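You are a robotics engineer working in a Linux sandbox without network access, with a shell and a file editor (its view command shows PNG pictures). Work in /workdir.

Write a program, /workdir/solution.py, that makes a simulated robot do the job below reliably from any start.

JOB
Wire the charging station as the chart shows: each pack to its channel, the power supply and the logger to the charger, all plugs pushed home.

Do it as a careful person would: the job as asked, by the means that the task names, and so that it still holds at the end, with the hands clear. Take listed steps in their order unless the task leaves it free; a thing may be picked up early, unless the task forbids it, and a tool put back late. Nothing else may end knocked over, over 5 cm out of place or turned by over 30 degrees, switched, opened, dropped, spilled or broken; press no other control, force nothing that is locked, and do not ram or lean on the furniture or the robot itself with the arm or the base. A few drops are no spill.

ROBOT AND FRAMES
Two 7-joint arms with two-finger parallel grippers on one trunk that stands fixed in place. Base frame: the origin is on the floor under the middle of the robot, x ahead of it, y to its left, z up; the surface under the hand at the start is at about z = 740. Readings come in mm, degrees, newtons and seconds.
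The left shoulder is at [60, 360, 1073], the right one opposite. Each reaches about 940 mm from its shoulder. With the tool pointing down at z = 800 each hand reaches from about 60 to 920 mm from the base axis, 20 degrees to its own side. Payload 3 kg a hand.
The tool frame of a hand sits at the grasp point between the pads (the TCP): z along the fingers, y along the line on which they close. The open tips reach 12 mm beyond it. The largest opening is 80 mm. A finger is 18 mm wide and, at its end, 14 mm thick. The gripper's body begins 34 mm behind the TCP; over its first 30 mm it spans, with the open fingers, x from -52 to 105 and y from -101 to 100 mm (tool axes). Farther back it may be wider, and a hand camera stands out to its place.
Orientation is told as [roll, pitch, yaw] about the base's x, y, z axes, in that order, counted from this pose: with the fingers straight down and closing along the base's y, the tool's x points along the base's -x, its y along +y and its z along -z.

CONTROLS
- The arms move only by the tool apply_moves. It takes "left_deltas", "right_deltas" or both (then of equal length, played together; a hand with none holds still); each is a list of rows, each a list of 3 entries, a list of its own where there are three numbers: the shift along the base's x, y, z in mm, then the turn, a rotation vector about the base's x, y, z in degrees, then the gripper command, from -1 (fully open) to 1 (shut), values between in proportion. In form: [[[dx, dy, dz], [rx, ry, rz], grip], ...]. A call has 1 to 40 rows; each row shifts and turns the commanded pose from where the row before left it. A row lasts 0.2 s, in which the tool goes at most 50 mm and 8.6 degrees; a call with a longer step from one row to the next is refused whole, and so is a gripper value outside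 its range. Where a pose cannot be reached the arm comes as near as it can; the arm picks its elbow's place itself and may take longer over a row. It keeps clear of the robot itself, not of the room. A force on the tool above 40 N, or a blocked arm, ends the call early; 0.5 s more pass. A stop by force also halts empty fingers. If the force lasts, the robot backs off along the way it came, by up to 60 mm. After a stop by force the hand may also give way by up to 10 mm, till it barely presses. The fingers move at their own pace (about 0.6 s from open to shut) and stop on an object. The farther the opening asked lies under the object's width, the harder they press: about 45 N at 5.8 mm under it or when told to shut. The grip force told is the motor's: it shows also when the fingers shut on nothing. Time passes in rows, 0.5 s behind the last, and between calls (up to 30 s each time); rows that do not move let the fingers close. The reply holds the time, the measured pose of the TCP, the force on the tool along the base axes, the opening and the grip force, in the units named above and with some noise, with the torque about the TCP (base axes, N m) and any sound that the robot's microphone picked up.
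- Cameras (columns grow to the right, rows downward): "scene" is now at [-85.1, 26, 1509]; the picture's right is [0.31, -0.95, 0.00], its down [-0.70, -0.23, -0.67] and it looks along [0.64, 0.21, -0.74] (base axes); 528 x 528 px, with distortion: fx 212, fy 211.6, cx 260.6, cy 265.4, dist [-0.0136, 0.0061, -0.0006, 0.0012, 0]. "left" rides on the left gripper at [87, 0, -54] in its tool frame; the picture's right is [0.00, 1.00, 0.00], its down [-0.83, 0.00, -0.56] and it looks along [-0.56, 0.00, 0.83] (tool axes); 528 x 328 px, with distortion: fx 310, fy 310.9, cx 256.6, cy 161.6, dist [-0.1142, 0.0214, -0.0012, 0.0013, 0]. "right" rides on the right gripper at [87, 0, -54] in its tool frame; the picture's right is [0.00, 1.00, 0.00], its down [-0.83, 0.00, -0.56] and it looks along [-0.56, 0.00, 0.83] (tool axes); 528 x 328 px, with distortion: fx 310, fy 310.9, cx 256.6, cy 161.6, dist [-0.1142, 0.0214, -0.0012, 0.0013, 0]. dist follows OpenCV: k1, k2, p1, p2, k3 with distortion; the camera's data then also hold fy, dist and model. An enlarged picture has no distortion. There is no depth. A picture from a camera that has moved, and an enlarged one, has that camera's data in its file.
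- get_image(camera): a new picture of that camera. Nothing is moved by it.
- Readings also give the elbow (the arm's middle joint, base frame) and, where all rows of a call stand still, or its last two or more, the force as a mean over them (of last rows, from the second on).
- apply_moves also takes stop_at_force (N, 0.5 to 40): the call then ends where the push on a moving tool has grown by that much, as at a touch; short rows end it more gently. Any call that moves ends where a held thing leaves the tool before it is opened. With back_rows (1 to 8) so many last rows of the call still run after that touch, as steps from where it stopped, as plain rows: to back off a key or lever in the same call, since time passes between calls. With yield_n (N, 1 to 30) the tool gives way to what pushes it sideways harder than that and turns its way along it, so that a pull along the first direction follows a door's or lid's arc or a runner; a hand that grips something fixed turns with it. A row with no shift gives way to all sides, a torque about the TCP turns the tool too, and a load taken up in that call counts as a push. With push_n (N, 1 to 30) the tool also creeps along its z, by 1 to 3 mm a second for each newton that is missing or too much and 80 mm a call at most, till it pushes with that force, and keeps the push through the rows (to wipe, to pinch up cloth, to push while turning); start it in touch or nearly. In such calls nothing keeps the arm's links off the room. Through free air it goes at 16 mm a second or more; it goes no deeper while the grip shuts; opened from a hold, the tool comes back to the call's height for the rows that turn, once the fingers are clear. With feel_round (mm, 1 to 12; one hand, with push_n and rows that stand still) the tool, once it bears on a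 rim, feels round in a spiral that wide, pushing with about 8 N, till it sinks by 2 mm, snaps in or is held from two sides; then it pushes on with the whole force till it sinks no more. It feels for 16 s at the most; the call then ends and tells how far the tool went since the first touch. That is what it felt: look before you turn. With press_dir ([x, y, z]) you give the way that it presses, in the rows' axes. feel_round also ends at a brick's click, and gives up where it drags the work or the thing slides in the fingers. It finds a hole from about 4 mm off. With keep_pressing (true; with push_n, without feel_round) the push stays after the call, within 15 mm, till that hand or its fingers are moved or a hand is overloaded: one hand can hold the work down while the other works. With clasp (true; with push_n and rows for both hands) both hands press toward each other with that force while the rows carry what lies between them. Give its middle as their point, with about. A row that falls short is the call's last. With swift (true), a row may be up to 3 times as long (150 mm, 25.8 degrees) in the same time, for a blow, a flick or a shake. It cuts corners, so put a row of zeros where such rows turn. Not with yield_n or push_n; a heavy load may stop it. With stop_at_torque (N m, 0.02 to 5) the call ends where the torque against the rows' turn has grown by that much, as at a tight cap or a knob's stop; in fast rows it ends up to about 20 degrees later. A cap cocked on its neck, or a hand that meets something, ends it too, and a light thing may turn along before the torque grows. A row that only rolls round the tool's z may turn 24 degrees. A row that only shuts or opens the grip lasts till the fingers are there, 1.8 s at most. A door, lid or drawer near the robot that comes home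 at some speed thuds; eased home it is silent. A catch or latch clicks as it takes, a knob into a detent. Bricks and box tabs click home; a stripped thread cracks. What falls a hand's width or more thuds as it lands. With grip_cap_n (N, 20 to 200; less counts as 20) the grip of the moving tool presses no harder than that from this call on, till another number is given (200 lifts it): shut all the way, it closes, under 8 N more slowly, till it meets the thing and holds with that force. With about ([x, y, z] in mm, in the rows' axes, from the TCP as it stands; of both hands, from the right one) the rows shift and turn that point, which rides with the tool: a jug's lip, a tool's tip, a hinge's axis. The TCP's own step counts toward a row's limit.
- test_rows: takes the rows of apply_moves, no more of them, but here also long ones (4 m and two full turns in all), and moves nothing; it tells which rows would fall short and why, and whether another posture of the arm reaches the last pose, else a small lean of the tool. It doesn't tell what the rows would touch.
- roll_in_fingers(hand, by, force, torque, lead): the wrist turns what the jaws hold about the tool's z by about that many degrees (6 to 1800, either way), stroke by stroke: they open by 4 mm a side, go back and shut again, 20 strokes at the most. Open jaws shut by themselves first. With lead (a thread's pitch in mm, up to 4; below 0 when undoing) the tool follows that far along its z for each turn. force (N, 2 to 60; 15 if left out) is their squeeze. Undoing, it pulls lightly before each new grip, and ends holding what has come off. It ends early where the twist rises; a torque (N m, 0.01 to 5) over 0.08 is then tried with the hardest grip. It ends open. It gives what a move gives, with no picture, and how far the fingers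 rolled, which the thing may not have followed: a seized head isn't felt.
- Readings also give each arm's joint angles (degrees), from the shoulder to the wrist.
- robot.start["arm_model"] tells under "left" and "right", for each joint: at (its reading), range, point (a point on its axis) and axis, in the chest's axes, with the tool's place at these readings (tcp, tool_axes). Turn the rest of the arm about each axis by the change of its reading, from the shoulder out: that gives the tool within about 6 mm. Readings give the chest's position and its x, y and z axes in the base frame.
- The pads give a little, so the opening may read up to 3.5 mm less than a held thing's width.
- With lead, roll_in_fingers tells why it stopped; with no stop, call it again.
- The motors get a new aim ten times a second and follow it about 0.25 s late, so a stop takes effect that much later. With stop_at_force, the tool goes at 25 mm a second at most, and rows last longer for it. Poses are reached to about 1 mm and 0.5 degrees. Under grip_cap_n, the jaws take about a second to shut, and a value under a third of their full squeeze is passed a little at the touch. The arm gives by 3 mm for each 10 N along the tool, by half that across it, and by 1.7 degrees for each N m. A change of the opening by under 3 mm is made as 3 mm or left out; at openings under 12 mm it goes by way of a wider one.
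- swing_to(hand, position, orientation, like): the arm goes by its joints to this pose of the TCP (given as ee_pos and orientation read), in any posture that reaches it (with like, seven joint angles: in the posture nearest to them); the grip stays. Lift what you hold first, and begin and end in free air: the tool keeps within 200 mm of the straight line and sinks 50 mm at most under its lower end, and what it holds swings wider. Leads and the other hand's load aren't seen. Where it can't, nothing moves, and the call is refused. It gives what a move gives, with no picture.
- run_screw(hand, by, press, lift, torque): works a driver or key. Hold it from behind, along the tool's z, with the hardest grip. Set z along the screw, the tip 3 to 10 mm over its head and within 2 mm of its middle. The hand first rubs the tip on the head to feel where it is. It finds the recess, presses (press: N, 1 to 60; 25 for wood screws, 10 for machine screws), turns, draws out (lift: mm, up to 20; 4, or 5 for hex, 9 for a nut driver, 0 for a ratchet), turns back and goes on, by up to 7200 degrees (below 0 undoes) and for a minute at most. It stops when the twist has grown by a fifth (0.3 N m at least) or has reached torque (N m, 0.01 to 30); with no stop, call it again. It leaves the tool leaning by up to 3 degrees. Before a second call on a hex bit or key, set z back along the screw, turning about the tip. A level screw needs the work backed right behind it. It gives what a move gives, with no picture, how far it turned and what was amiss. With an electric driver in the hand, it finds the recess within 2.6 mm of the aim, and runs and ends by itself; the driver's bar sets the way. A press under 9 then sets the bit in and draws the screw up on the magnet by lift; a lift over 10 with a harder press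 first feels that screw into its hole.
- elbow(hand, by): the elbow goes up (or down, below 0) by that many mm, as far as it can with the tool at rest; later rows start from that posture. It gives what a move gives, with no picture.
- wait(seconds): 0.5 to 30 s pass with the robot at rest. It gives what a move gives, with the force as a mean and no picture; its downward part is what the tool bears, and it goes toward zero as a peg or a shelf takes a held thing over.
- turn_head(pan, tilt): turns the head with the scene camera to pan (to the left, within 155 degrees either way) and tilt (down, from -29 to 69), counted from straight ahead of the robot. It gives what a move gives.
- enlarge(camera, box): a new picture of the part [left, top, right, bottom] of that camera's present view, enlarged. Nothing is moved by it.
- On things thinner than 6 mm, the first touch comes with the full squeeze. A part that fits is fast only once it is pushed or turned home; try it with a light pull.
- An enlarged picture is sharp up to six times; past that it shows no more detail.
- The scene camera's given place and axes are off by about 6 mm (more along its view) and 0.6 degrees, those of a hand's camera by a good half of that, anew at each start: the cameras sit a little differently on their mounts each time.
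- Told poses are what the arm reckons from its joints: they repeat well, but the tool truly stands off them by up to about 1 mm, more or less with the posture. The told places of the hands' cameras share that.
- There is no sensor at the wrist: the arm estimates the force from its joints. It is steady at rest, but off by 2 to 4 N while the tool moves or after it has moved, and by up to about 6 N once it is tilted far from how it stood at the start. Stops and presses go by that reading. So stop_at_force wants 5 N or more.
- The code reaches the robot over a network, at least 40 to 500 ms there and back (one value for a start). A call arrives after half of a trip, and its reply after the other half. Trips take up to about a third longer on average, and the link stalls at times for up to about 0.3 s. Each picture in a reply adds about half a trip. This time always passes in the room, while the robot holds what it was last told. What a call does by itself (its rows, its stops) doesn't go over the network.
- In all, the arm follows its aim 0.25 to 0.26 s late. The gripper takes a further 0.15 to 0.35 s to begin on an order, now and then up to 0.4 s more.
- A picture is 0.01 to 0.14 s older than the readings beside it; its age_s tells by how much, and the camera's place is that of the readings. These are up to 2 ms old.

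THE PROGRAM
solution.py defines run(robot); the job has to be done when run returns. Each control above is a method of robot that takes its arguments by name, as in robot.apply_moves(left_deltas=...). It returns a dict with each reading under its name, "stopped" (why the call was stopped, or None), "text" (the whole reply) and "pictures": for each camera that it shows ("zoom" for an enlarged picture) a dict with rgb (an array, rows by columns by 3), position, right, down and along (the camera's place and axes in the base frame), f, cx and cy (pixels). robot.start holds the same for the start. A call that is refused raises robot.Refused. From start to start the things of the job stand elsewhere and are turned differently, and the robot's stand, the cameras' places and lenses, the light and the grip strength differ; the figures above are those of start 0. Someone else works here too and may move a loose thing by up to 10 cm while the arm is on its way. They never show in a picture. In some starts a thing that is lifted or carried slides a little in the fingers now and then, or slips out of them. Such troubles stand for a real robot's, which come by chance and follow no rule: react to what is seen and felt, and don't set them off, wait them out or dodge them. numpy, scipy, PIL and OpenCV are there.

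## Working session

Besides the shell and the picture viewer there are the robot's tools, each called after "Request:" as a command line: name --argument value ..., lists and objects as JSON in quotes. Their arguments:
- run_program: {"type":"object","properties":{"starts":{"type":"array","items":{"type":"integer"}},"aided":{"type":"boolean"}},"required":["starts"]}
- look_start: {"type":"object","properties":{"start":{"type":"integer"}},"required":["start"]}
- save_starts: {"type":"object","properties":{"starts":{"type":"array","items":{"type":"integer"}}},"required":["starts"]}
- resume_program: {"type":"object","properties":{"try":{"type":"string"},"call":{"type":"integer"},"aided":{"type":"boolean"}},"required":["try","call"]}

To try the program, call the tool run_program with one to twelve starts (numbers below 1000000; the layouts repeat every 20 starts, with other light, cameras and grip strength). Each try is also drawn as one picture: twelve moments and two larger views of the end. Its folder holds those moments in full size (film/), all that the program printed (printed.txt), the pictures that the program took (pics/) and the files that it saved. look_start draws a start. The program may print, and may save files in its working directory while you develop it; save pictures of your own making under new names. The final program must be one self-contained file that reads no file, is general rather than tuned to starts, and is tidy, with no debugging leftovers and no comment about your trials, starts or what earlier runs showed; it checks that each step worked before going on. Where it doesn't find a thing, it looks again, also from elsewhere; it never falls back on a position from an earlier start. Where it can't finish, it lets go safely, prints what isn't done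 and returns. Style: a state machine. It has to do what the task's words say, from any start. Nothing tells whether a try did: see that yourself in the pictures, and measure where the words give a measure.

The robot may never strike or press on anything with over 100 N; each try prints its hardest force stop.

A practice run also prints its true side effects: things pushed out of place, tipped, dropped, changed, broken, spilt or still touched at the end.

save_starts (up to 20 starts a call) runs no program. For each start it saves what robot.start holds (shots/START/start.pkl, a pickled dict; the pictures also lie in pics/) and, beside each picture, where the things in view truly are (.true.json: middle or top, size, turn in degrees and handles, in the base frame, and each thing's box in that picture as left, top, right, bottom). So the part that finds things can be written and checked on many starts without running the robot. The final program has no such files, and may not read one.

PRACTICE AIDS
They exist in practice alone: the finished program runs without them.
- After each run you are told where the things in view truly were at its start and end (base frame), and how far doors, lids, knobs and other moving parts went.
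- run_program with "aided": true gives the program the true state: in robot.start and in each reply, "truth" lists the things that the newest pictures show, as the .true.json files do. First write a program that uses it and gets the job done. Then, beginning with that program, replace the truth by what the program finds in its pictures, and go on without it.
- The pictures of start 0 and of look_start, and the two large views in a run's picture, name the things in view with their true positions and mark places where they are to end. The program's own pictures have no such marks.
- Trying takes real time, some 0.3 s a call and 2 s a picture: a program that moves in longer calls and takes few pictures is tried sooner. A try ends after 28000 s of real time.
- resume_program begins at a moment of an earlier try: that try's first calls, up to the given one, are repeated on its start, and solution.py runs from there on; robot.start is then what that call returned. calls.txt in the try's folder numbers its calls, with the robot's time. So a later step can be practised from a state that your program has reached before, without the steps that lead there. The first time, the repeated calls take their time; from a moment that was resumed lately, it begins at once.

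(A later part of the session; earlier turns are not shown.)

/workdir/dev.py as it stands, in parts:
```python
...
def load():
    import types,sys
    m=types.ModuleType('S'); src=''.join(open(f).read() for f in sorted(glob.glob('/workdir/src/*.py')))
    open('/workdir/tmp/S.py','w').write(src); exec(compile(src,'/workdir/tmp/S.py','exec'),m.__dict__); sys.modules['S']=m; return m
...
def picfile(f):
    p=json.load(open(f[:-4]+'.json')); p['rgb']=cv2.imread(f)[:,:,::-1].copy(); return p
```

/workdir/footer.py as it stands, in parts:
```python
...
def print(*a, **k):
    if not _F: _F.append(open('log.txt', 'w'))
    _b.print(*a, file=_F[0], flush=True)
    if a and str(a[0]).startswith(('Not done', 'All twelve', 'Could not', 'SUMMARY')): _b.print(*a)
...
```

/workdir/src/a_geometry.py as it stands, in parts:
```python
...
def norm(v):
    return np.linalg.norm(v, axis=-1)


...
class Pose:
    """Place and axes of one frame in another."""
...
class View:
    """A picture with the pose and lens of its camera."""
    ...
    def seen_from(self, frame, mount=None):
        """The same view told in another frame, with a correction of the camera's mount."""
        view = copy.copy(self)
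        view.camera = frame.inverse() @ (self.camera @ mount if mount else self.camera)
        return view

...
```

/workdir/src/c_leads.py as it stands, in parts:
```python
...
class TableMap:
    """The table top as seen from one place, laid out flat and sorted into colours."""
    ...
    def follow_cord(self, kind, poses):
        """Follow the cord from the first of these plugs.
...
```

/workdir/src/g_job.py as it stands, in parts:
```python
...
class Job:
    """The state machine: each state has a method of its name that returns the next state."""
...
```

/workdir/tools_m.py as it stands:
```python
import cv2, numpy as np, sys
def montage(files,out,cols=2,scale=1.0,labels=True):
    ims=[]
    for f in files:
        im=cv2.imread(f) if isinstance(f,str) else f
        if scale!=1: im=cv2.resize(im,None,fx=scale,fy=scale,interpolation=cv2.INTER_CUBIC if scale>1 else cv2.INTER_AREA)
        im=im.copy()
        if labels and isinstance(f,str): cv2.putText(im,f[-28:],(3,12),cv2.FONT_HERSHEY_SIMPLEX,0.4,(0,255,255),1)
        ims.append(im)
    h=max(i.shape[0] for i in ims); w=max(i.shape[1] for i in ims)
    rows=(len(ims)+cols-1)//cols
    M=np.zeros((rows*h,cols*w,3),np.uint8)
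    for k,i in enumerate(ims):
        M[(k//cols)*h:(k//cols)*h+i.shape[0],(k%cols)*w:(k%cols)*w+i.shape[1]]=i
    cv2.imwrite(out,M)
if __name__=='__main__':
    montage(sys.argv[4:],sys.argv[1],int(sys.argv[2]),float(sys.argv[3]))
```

View /workdir/tmp/m.png

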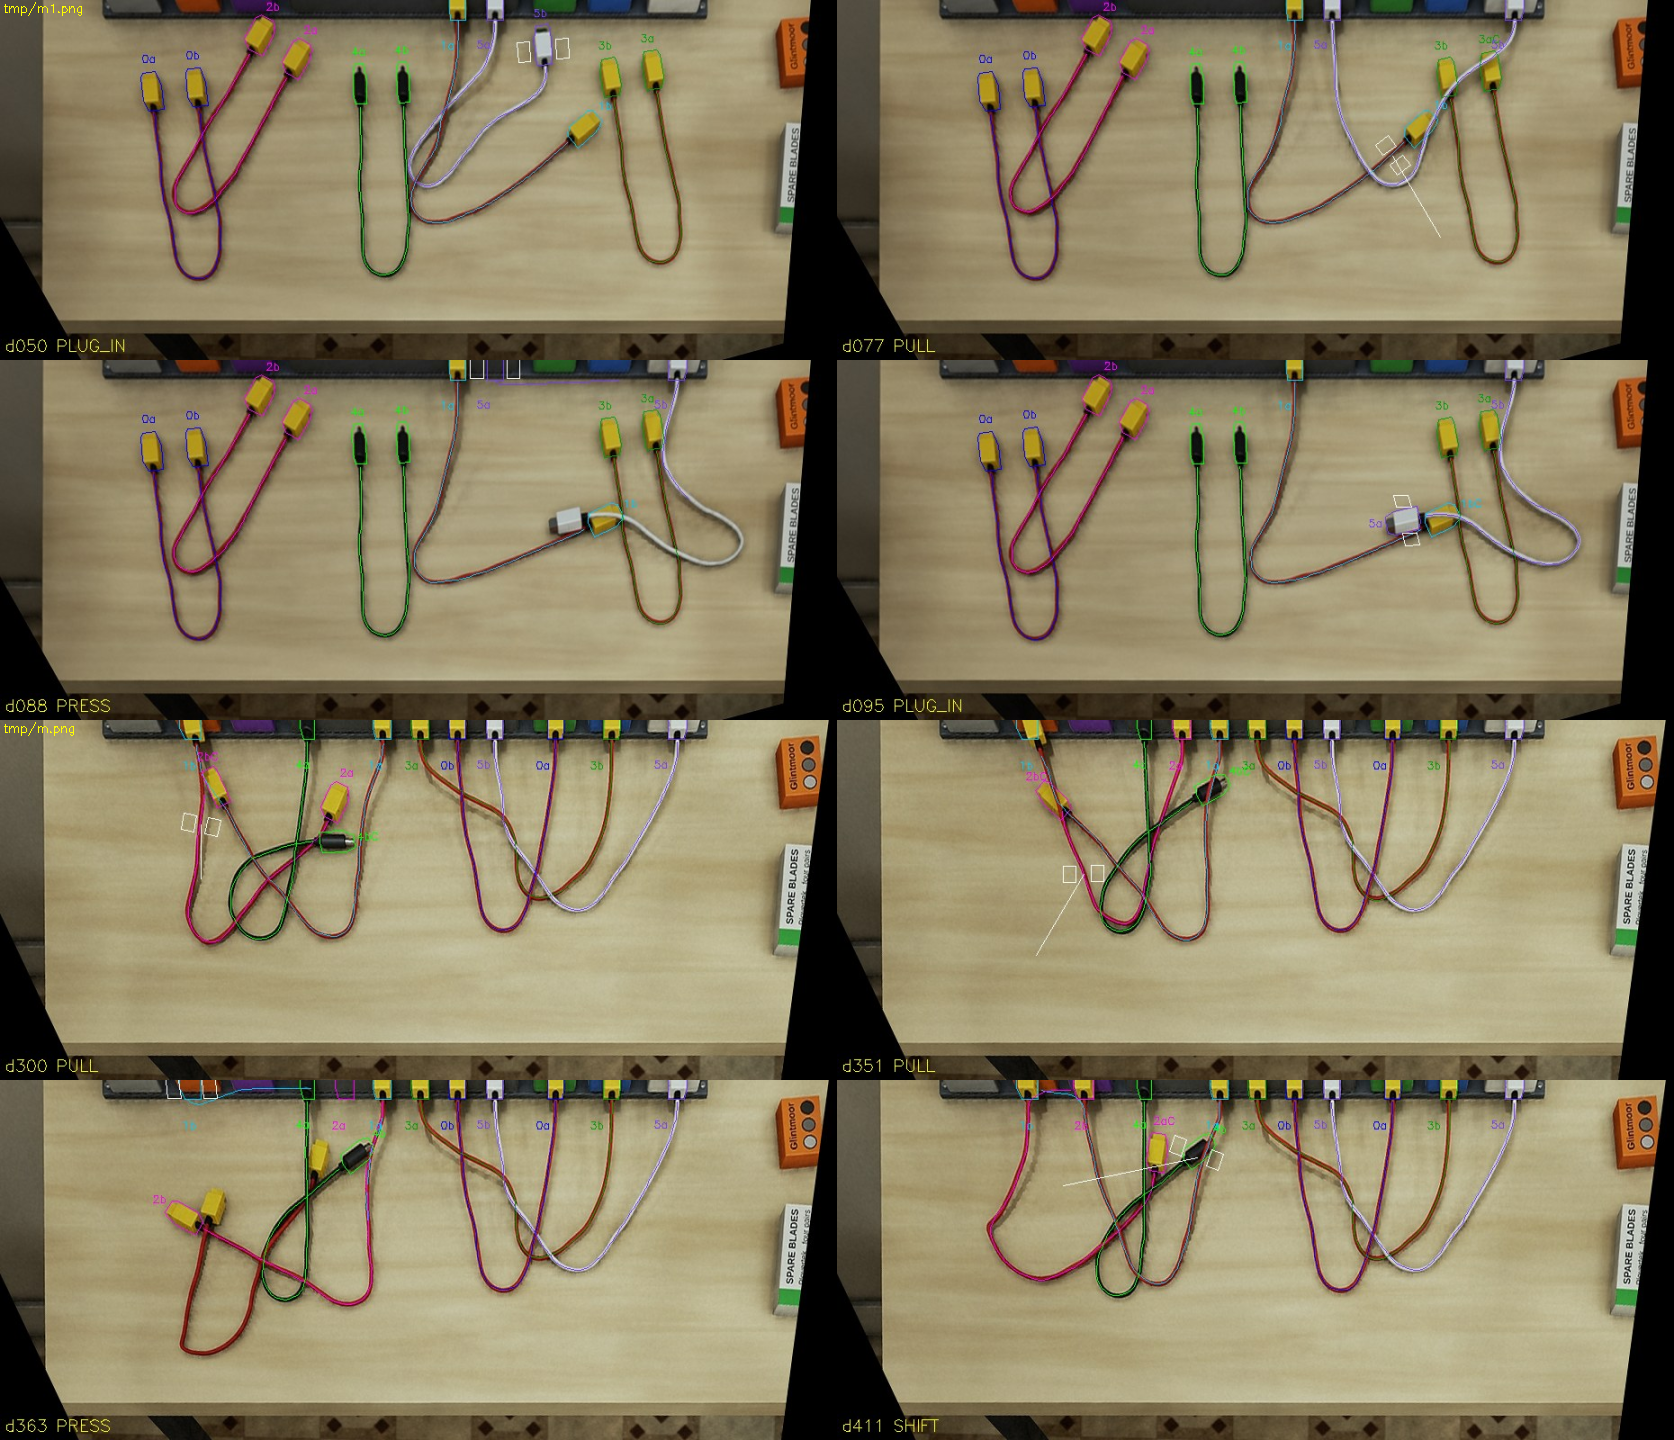

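```bash
cd /workdir && R=runs/013_start; python3 tools_m.py tmp/m.png 5 1.0 ${R}40/d189_near.jpg ${R}40/d208_near.jpg ${R}40/d289_near.jpg ${R}47/d097_near.jpg ${R}47/d119_near.jpg ${R}44/d413_near.jpg ${R}44/d399_near.jpg ${R}41/d359_near.jpg ${R}41/d258_near.jpg ${R}43/d155_near.jpg; ls ${R}40/pics | tail -5; ls ${R}40/pics | wc -l; cat dev.py; awk '/CHOOSE @c205$/,/CHOOSE @c218$/' ${R}42/log.txt | cut -c1-200; awk '/CHOOSE @c153$/,/CHOOSE @c160$/' ${R}43/log.txt | cut -c1-200
```

```text
372_right.png
374_zoom.json
374_zoom.png
375_zoom.json
375_zoom.png
232
import glob,pickle,numpy as np,cv2,time
np.set_printoptions(precision=2,suppress=True,linewidth=170)
def load():
    import types,sys
    m=types.ModuleType('S'); src=''.join(open(f).read() for f in sorted(glob.glob('/workdir/src/*.py')))
    open('/workdir/tmp/S.py','w').write(src); exec(compile(src,'/workdir/tmp/S.py','exec'),m.__dict__); sys.modules['S']=m; return m
def coll(s):
    d=glob.glob(f'/workdir/runs/00[78]_start{s}')[0]
    return {e[0]:e[1] for e in pickle.load(open(d+'/log.pkl','rb'))}
def pic(r): return list(r['pictures'].values())[0]
def save(name,im): cv2.imwrite('/workdir/tmp/'+name,np.clip(im,0,255).astype(np.uint8)[:,:,::-1])
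import json
def picfile(f):
    p=json.load(open(f[:-4]+'.json')); p['rgb']=cv2.imread(f)[:,:,::-1].copy(); return p
CHOOSE @c205
    rank 2b>7:19.4 2a>9:27.5
    0a:S1 0b:S5 1a:S2 1b:S4 2a:(-74,-306,5) 2b:(-119,-244,12) 3a:S10 3b:S6 4a:S0 4b:S3 5a:S11 5b:S8
    -> 2b yellow PLUG_IN goal 7 left cost 5.0 [-129.7 -248.6   14.4] yaw 36 tilt 10 open 38  SLIDE 
APPROACH @c205
   c206 t380.2 l n19 [-128.8 -248.3   76.6] y36 p-10.1 w 38.1 F [-0.2, 0.7, -0.8]   
    near yellow [-120.9 -244.4] 13 shift [-1.5 -0.5] 1 q 0.85
TAKE @c207
   c208 t383.9 l n15 [-131.7 -249.3   14.2] y37 p-10.1 w 38.1 F [-0.1, 1.3, 0.5] {'stop_at_force': 8}  
   c209 t386.0 l n2 [-131.9 -250.1   14.3] y37 p-10.1 w 16.2 F [0.1, 1.4, 0.4]   
   c210 t388.4 l n9 [-162.9 -256.9   18.6] y37 p-10.1 w 16.2 F [0.4, 2.1, -0.4] {'stop_at_force': 10}  
GAUGE @c210
   c211 t391.9 l n15 [-55.3 -59.5  62.1] y0 p-10.0 w 16.2 F [-0.5, -0.1, -0.9]   
    gauge yellow exp [  9.4   0.  -10. ] 10.0 got [11.4 -0.3 -7.9] -5.1 q 52.5 err [-2.8 -0.9  2.9] pitch -15.1 102
LAY_DOWN @c212
   c213 t394.4 l n7 [ -91.3 -139.9   62. ] y-0 p5.2 w 16.2 F [0.4, 1.3, 0.3]   
   c214 t397.3 l n11 [ -89.8 -139.8   18.3] y-0 p5.2 w 16.2 F [-0.5, -0.1, 0.0] {'stop_at_force': 8} stopped in row 11 (left hand): the force on the tool changed by as much as was asked; the  ["stoppe
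   c215 t398.4 l n2 [ -89.8 -139.9   18.3] y-0 p5.2 w 26.2 F [-0.7, -0.2, -0.3]   
SURVEY @c215
   c216 t402.6 l n18 [-239.6  445.3  288.8] y-0 p0.1 w 26.2 F [-0.3, 0.3, -0.2]   
CHOOSE @c218
CHOOSE @c153
    rank 2a>6:17.2 5b>11:24.7 5a>8:32.3 2b>10:32.6
    0a:S4 0b:S2 1a:S5 1b:S1 2a:(-28,-235,-43) 2b:(-57,-275,-35) 3a:S9 3b:S7 4a:S0 4b:S3 5a:(-144,-25,-12)! 5b:(-176,-55,-2)!
    -> 2a yellow PLUG_IN goal 6 left cost 2.2 [ -34.1 -229.7   17.4] yaw -35 tilt 21 open 32   
APPROACH @c153
   c154 t320.8 l n19 [ -34.2 -230.    76.1] y-35 p-20.8 w 32.1 F [0.6, 0.7, -0.1]   
    near yellow [ -28.5 -235.1] -44 shift [-0.2  0. ] -1 q 0.83
TAKE @c155
   c156 t324.9 l n14 [ -33.5 -229.2   23.1] y-36 p-21.3 w 32.1 F [-1.0, 2.4, 0.1] {'stop_at_force': 8} stopped in row 14 (left hand): the force on the tool changed by as much as was asked; the  ["stop
   c157 t326.1 l n2 [ -33.6 -229.3   23.8] y-36 p-21.3 w 32.1 F [-0.3, 2.4, -0.7]   
TAKE: something is in the way of the yellow plug
RECOVER @c157
   c158 t331.1 l n20 [-289.5  444.5  290.3] y-0 p-0.0 w 32.1 F [2.0, 0.3, -1.4]   
SURVEY @c158
CHOOSE @c160
```

View /workdir/tmp/m.png

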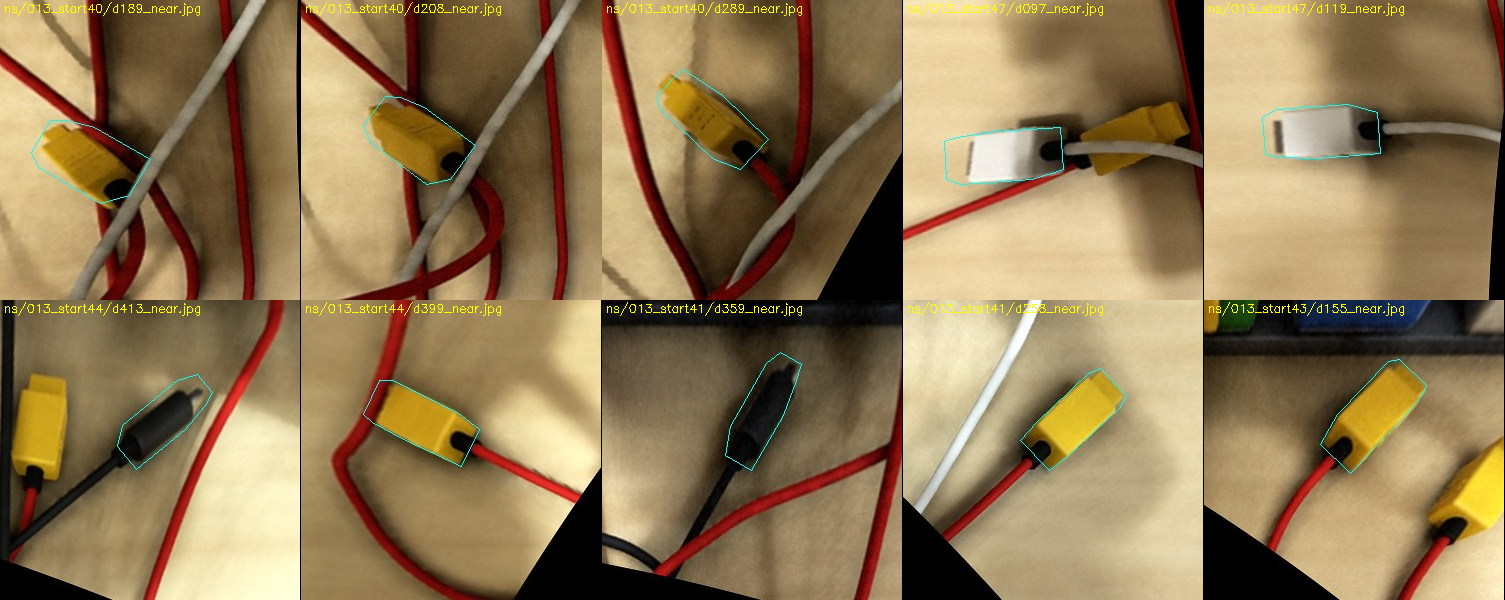

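```bash
cd /workdir && head -12 runs/013_start44/calls.txt | cut -c1-160; ls runs/013_start44/pics | head -30 | tr '\n' ' '; cat t9.py | head -50
```

```text
1 2.2 s apply_moves
2 5.1 s apply_moves
3 5.2 s get_image
4 5.7 s enlarge
5 5.8 s enlarge
6 6.2 s enlarge
7 6.3 s enlarge
8 6.4 s enlarge
9 12.0 s apply_moves
10 13.0 s apply_moves
11 13.1 s enlarge
12 14.6 s apply_moves
000_left.json 000_left.png 000_right.json 000_right.png 000_scene.json 000_scene.png 004_scene.json 004_scene.png 005_zoom.json 005_zoom.png 006_zoom.json 006_zoom.png 007_zoom.json 007_zoom.png 008_zoom.json 008_zoom.png 009_zoom.json 009_zoom.png 013_zoom.json 013_zoom.png 016_zoom.json 016_zoom.png 019_right.json 019_right.png 021_right.json 021_right.png 023_right.json 023_right.png 025_right.json 025_right.png from dev import *
S=load()
d='runs/012_start50/pics/'
fr=S.level_pose([681.1,122.3,740.6,-0.28]); mt=S.small_pose(np.array([0,1.7,2,-.67,-.12,.11]))
fl=S.level_pose([700.4,125.2,740,0.04]); ml=S.small_pose(np.array([1.5,-2.6,-3,-.55,.09,-.15]))
vs=[S.View(picfile(d+f'{n}_zoom.png')).seen_from(fr,mt) for n in (232,233)]
T=S.TableMap(vs,(-380,20),(-480,450),1.0)
hv=S.View(picfile(d+'235_left.png')).seen_from(fl,ml); print(hv.camera.pos,T.camera.pos)
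H=S.TableMap([hv],(-380,60),(-480,450),1.0)
rows=[]
for kind,a,b in (('white',8,11),('yellow',6,10),('yellow',10,6),('yellow',1,5),('yellow',5,1),('black',0,3)):
    st,res=T.follow_cord(kind,[S.seated_pose(a),S.seated_pose(b)]); path=res[0][1][:50]
    Z=np.arange(-10,50.)
    sc=np.array([S.sample(H.classes[S.CORD_COLOUR[kind]],H.project(T.place(path,np.full(len(path),z)))) for z in Z])
    zs=(sc**3*Z[:,None]).sum(0)/((sc**3).sum(0)+1e-6)
    print(kind,a,[(int(T.place(path[i],zs[i])[0]),int(zs[i])) for i in range(0,50,4)])
    rows.append(cv2.resize(sc[::-1]*255,None,fx=8,fy=2,interpolation=cv2.INTER_LINEAR))
print([int(S.hanging_height(S.seated_pose(0),4.*i)) for i in range(0,50,4)])
im=np.vstack([np.hstack(rows[:3]),np.hstack(rows[3:])]); im[[98,99,218,219]]=128
save('m.png',np.dstack([im]*3))
```

```bash
cd /workdir && cat >> dev.py <<'EOF'

def run_dir(tag): return glob.glob('/workdir/runs/'+tag.replace('_','_start'))[0]
def pic_files(d):
    """call number -> picture file"""
    calls=[int(l.split()[0]) for l in open(d+'/calls.txt') if l.split()[-1] in('get_image','enlarge')]
    fs=[f for f in sorted(glob.glob(d+'/pics/*.png'),key=lambda f:int(f.split('/')[-1].split('_')[0])) if '/000_' not in f]
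    assert len(calls)==len(fs),(len(calls),len(fs))
    return dict(zip(calls,fs))
def restore(S,tag,n,job=None):
    """Job with the table and plugs as at CHOOSE after call n (re-matched from the saved state)."""
    import types
    d=run_dir(tag); st=pickle.load(open(d+'/states.pkl','rb'))[n]; P=pic_files(d)
    job=job or S.Job(types.SimpleNamespace(start={},Refused=Exception))
    job.frame,job.mount=S.Pose(*st['frame']),S.Pose(*st['mount'])
    for a,(f,m) in zip(job.arms,st['arms']): a.frame=S.Pose(*f); a.mount=m and S.Pose(*m)
    cs=sorted(c for c in P if c<=n); cs=[c for c in cs if 'zoom' in P[c] and c-1 in P and 'zoom' in P[c-1]]
    c=cs[-1]
    job.table=S.TableMap([S.View(picfile(P[k])).seen_from(job.frame,job.mount) for k in(c-1,c)],(-380,20),(-480,450),1.0)
    for p,q in zip(job.plugs,st['plugs']):
        p.pose=q['pose'] and S.Pose(*q['pose']); p.socket=q['socket']; p.goal=q['goal']; p.seen=q['seen']; p.firm=p.socket is not None
    if 'mate' in st['plugs'][0]:
        for p,q in zip(job.plugs,st['plugs']): p.mate=job.plugs[q['mate']]
    job.pairs=[(2,4),(1,5),(10,6),(9,7),(0,3),(11,8)]
    return job
EOF
cat > t11.py <<'EOF'
from dev import *
import sys,itertools
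S=load()
for tag in sys.argv[1:]:
    d=run_dir(tag); ST=pickle.load(open(d+'/states.pkl','rb')); out=[]
    for n in sorted(ST)[::2]+sorted(ST)[-1:]:
        job=restore(S,tag,n); Y=job.plugs[:8]
        if not all(p.seen for p in Y): continue
        L=np.full((8,8),99.)
        for i in range(8):
            o=[j for j in range(8) if j!=i]
            _,res=job.table.follow_cord('yellow',[Y[i].pose]+[Y[j].pose for j in o])
            for j,(c,_) in zip(o,res): L[i,j]=c
        L=np.minimum(np.minimum(L,L.T),60)
        best=-99
        for a,b in itertools.combinations(range(4),2):
            for f in(0,1):
                g=L[2*a,2*a+1]+L[2*b,2*b+1]-L[2*a,2*b+f]-L[2*a+1,2*b+1-f]
                best=max(best,g)
        out.append('%d:%.0f/%.0f'%(n,best,max(L[2*a,2*a+1] for a in range(4))))
    print(tag,' '.join(out),flush=True)
EOF
(python3 t11.py 013_44 013_40 013_42 013_46 > tmp/a.txt 2>&1 &  python3 t11.py 013_41 013_43 013_47 013_50 > tmp/b.txt 2>&1; wait); cat tmp/a.txt tmp/b.txt
```

```text
013_44 8:-80/8 64:-80/10 90:-52/11 116:-1/11 142:-1/11 167:-1/12 191:-1/11 209:-2/11 231:-1/10 253:1/11 273:-3/40 287:10/15 305:21/21 329:15/17 351:17/20 370:-1/21 390:51/35 411:38/27 432:35/26 445:24/21
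013_40 8:-42/8 50:-42/9 76:-43/9 101:-33/11 126:-1/11 149:-3/10 187:-3/21 197:-3/22 211:-3/19 229:13/60 252:1/32 275:-2/23 298:-1/60 318:3/44 323:6/47 328:3/43 328:3/43
013_42 16:-38/7 58:-39/8 98:-38/8 125:-38/9 153:-40/9 180:-1/8 205:-2/8 231:-1/8 242:-1/8
013_46 8:-2/9 64:-2/13 91:-0/14 116:-5/14 142:-1/18 169:-1/11 197:-1/10 210:-0/10
013_41 8:-59/9 47:-23/9 85:-29/10 109:-42/8 135:-50/9 161:-19/10 187:-6/10 213:-5/10 229:-4/10 245:-3/11 270:-2/11 292:-1/10 314:-1/11 324:-1/10 346:-1/10 357:-1/10
013_43 8:-55/8 50:-56/8 77:-55/8 103:-2/9 140:-2/9 160:-3/9 186:-2/7 199:-1/6
013_47 8:-23/7 50:-23/7 88:-22/10 100:-22/10 117:-22/11 143:-23/60 170:-26/60 196:-23/60 223:-1/8 249:-0/7 261:-0/7
013_50 8:-30/9 62:-11/9 85:-11/10 111:-11/10 137:-2/12 163:-3/12 189:-1/13 214:-1/13 226:-1/11
```

```bash
cd /workdir && cat > stats.py <<'EOF'
import sys,re,glob,numpy as np
rows=[]
for d in sorted(glob.glob('runs/%s_start*'%sys.argv[1])):
    near=None
    for l in open(d+'/log.txt'):
        if l.startswith('    near'): near=l.split(); nl=l
        if l.startswith('    gauge') and near:
            m=re.search(r'exp \[(.*?)\] (\S+) got \[(.*?)\] (\S+) q (\S+)',l); sh=re.search(r'shift \[(.*?)\] (\S+) q (\S+)',nl)
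            e,g=(np.array(m[i].split(),float) for i in(1,3))
            rows.append((near[1],float(sh[3]),np.linalg.norm(np.array(sh[1].split(),float)),float(sh[2]),float(m[4])-float(m[2]),*(g-e),float(m[5]),d[-2:])); near=None
for k in('yellow','white','black'):
    R=[r for r in rows if r[0]==k]; A=np.array([r[1:9] for r in R])
    print(k,len(R),'q,shift,dyaw,dpitch,dx,dy,dz,outline pct 5/50/95'); print(np.round(np.percentile(A,[5,50,95],axis=0),2))
    for r in R:
        if abs(r[4])>7 or r[1]<np.median(A[:,0])-.15: print('   ',np.round(r[1:9],2),r[9])
EOF
python3 -c "
import numpy as np; np.set_printoptions(suppress=True,linewidth=150); import sys; sys.argv=['','013']; exec(open('stats.py').read())"
```

```text
yellow 69 q,shift,dyaw,dpitch,dx,dy,dz,outline pct 5/50/95
[[ 0.77  0.2  -1.   -3.24 -2.82 -0.46 -0.5  65.18]
 [ 0.83  1.12  0.    0.2  -1.2   0.    1.2  72.3 ]
 [ 0.86  2.2   1.    1.84  1.7   0.46  2.16 75.56]]
    [  0.85   1.58   1.   -15.1    2.    -0.3    2.1   52.5 ] 42
    [ 0.64  0.8   1.    1.   -1.2  -0.6   1.3  71.5 ] 47
white 17 q,shift,dyaw,dpitch,dx,dy,dz,outline pct 5/50/95
[[ 0.63  0.44 -2.2  -1.4  -1.52 -0.34 -1.   55.38]
 [ 0.79  1.12  1.    0.2  -0.2   0.    0.2  65.9 ]
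 [ 0.82  1.85  2.2   2.7   2.2   0.34  1.16 72.18]]
    [ 0.74  0.2   0.    9.9  -1.5   0.2   2.6  55.4 ] 40
    [ 0.63  0.82  1.    0.2  -1.4  -0.2   0.2  70.7 ] 42
    [ 0.62  1.56  1.   -0.8   3.8  -0.1  -0.4  63.7 ] 47
black 16 q,shift,dyaw,dpitch,dx,dy,dz,outline pct 5/50/95
[[ 0.57  0.8  -3.   -2.22 -0.57 -0.35 -1.18 18.62]
 [ 0.86  1.94 -1.   -0.65  0.5   0.    0.55 25.4 ]
 [ 0.9   3.36  0.25  3.8   2.1   0.22  1.   30.82]]
    [ 0.57  2.16  0.   -1.   -0.8  -0.   -1.   28.4 ] 43
    [ 0.71  1.28 -1.   -1.5   0.3  -0.1   0.1  32.1 ] 44
    [ 0.56  0.8  -3.   11.    3.9   0.3  -0.8  20.2 ] 44
```

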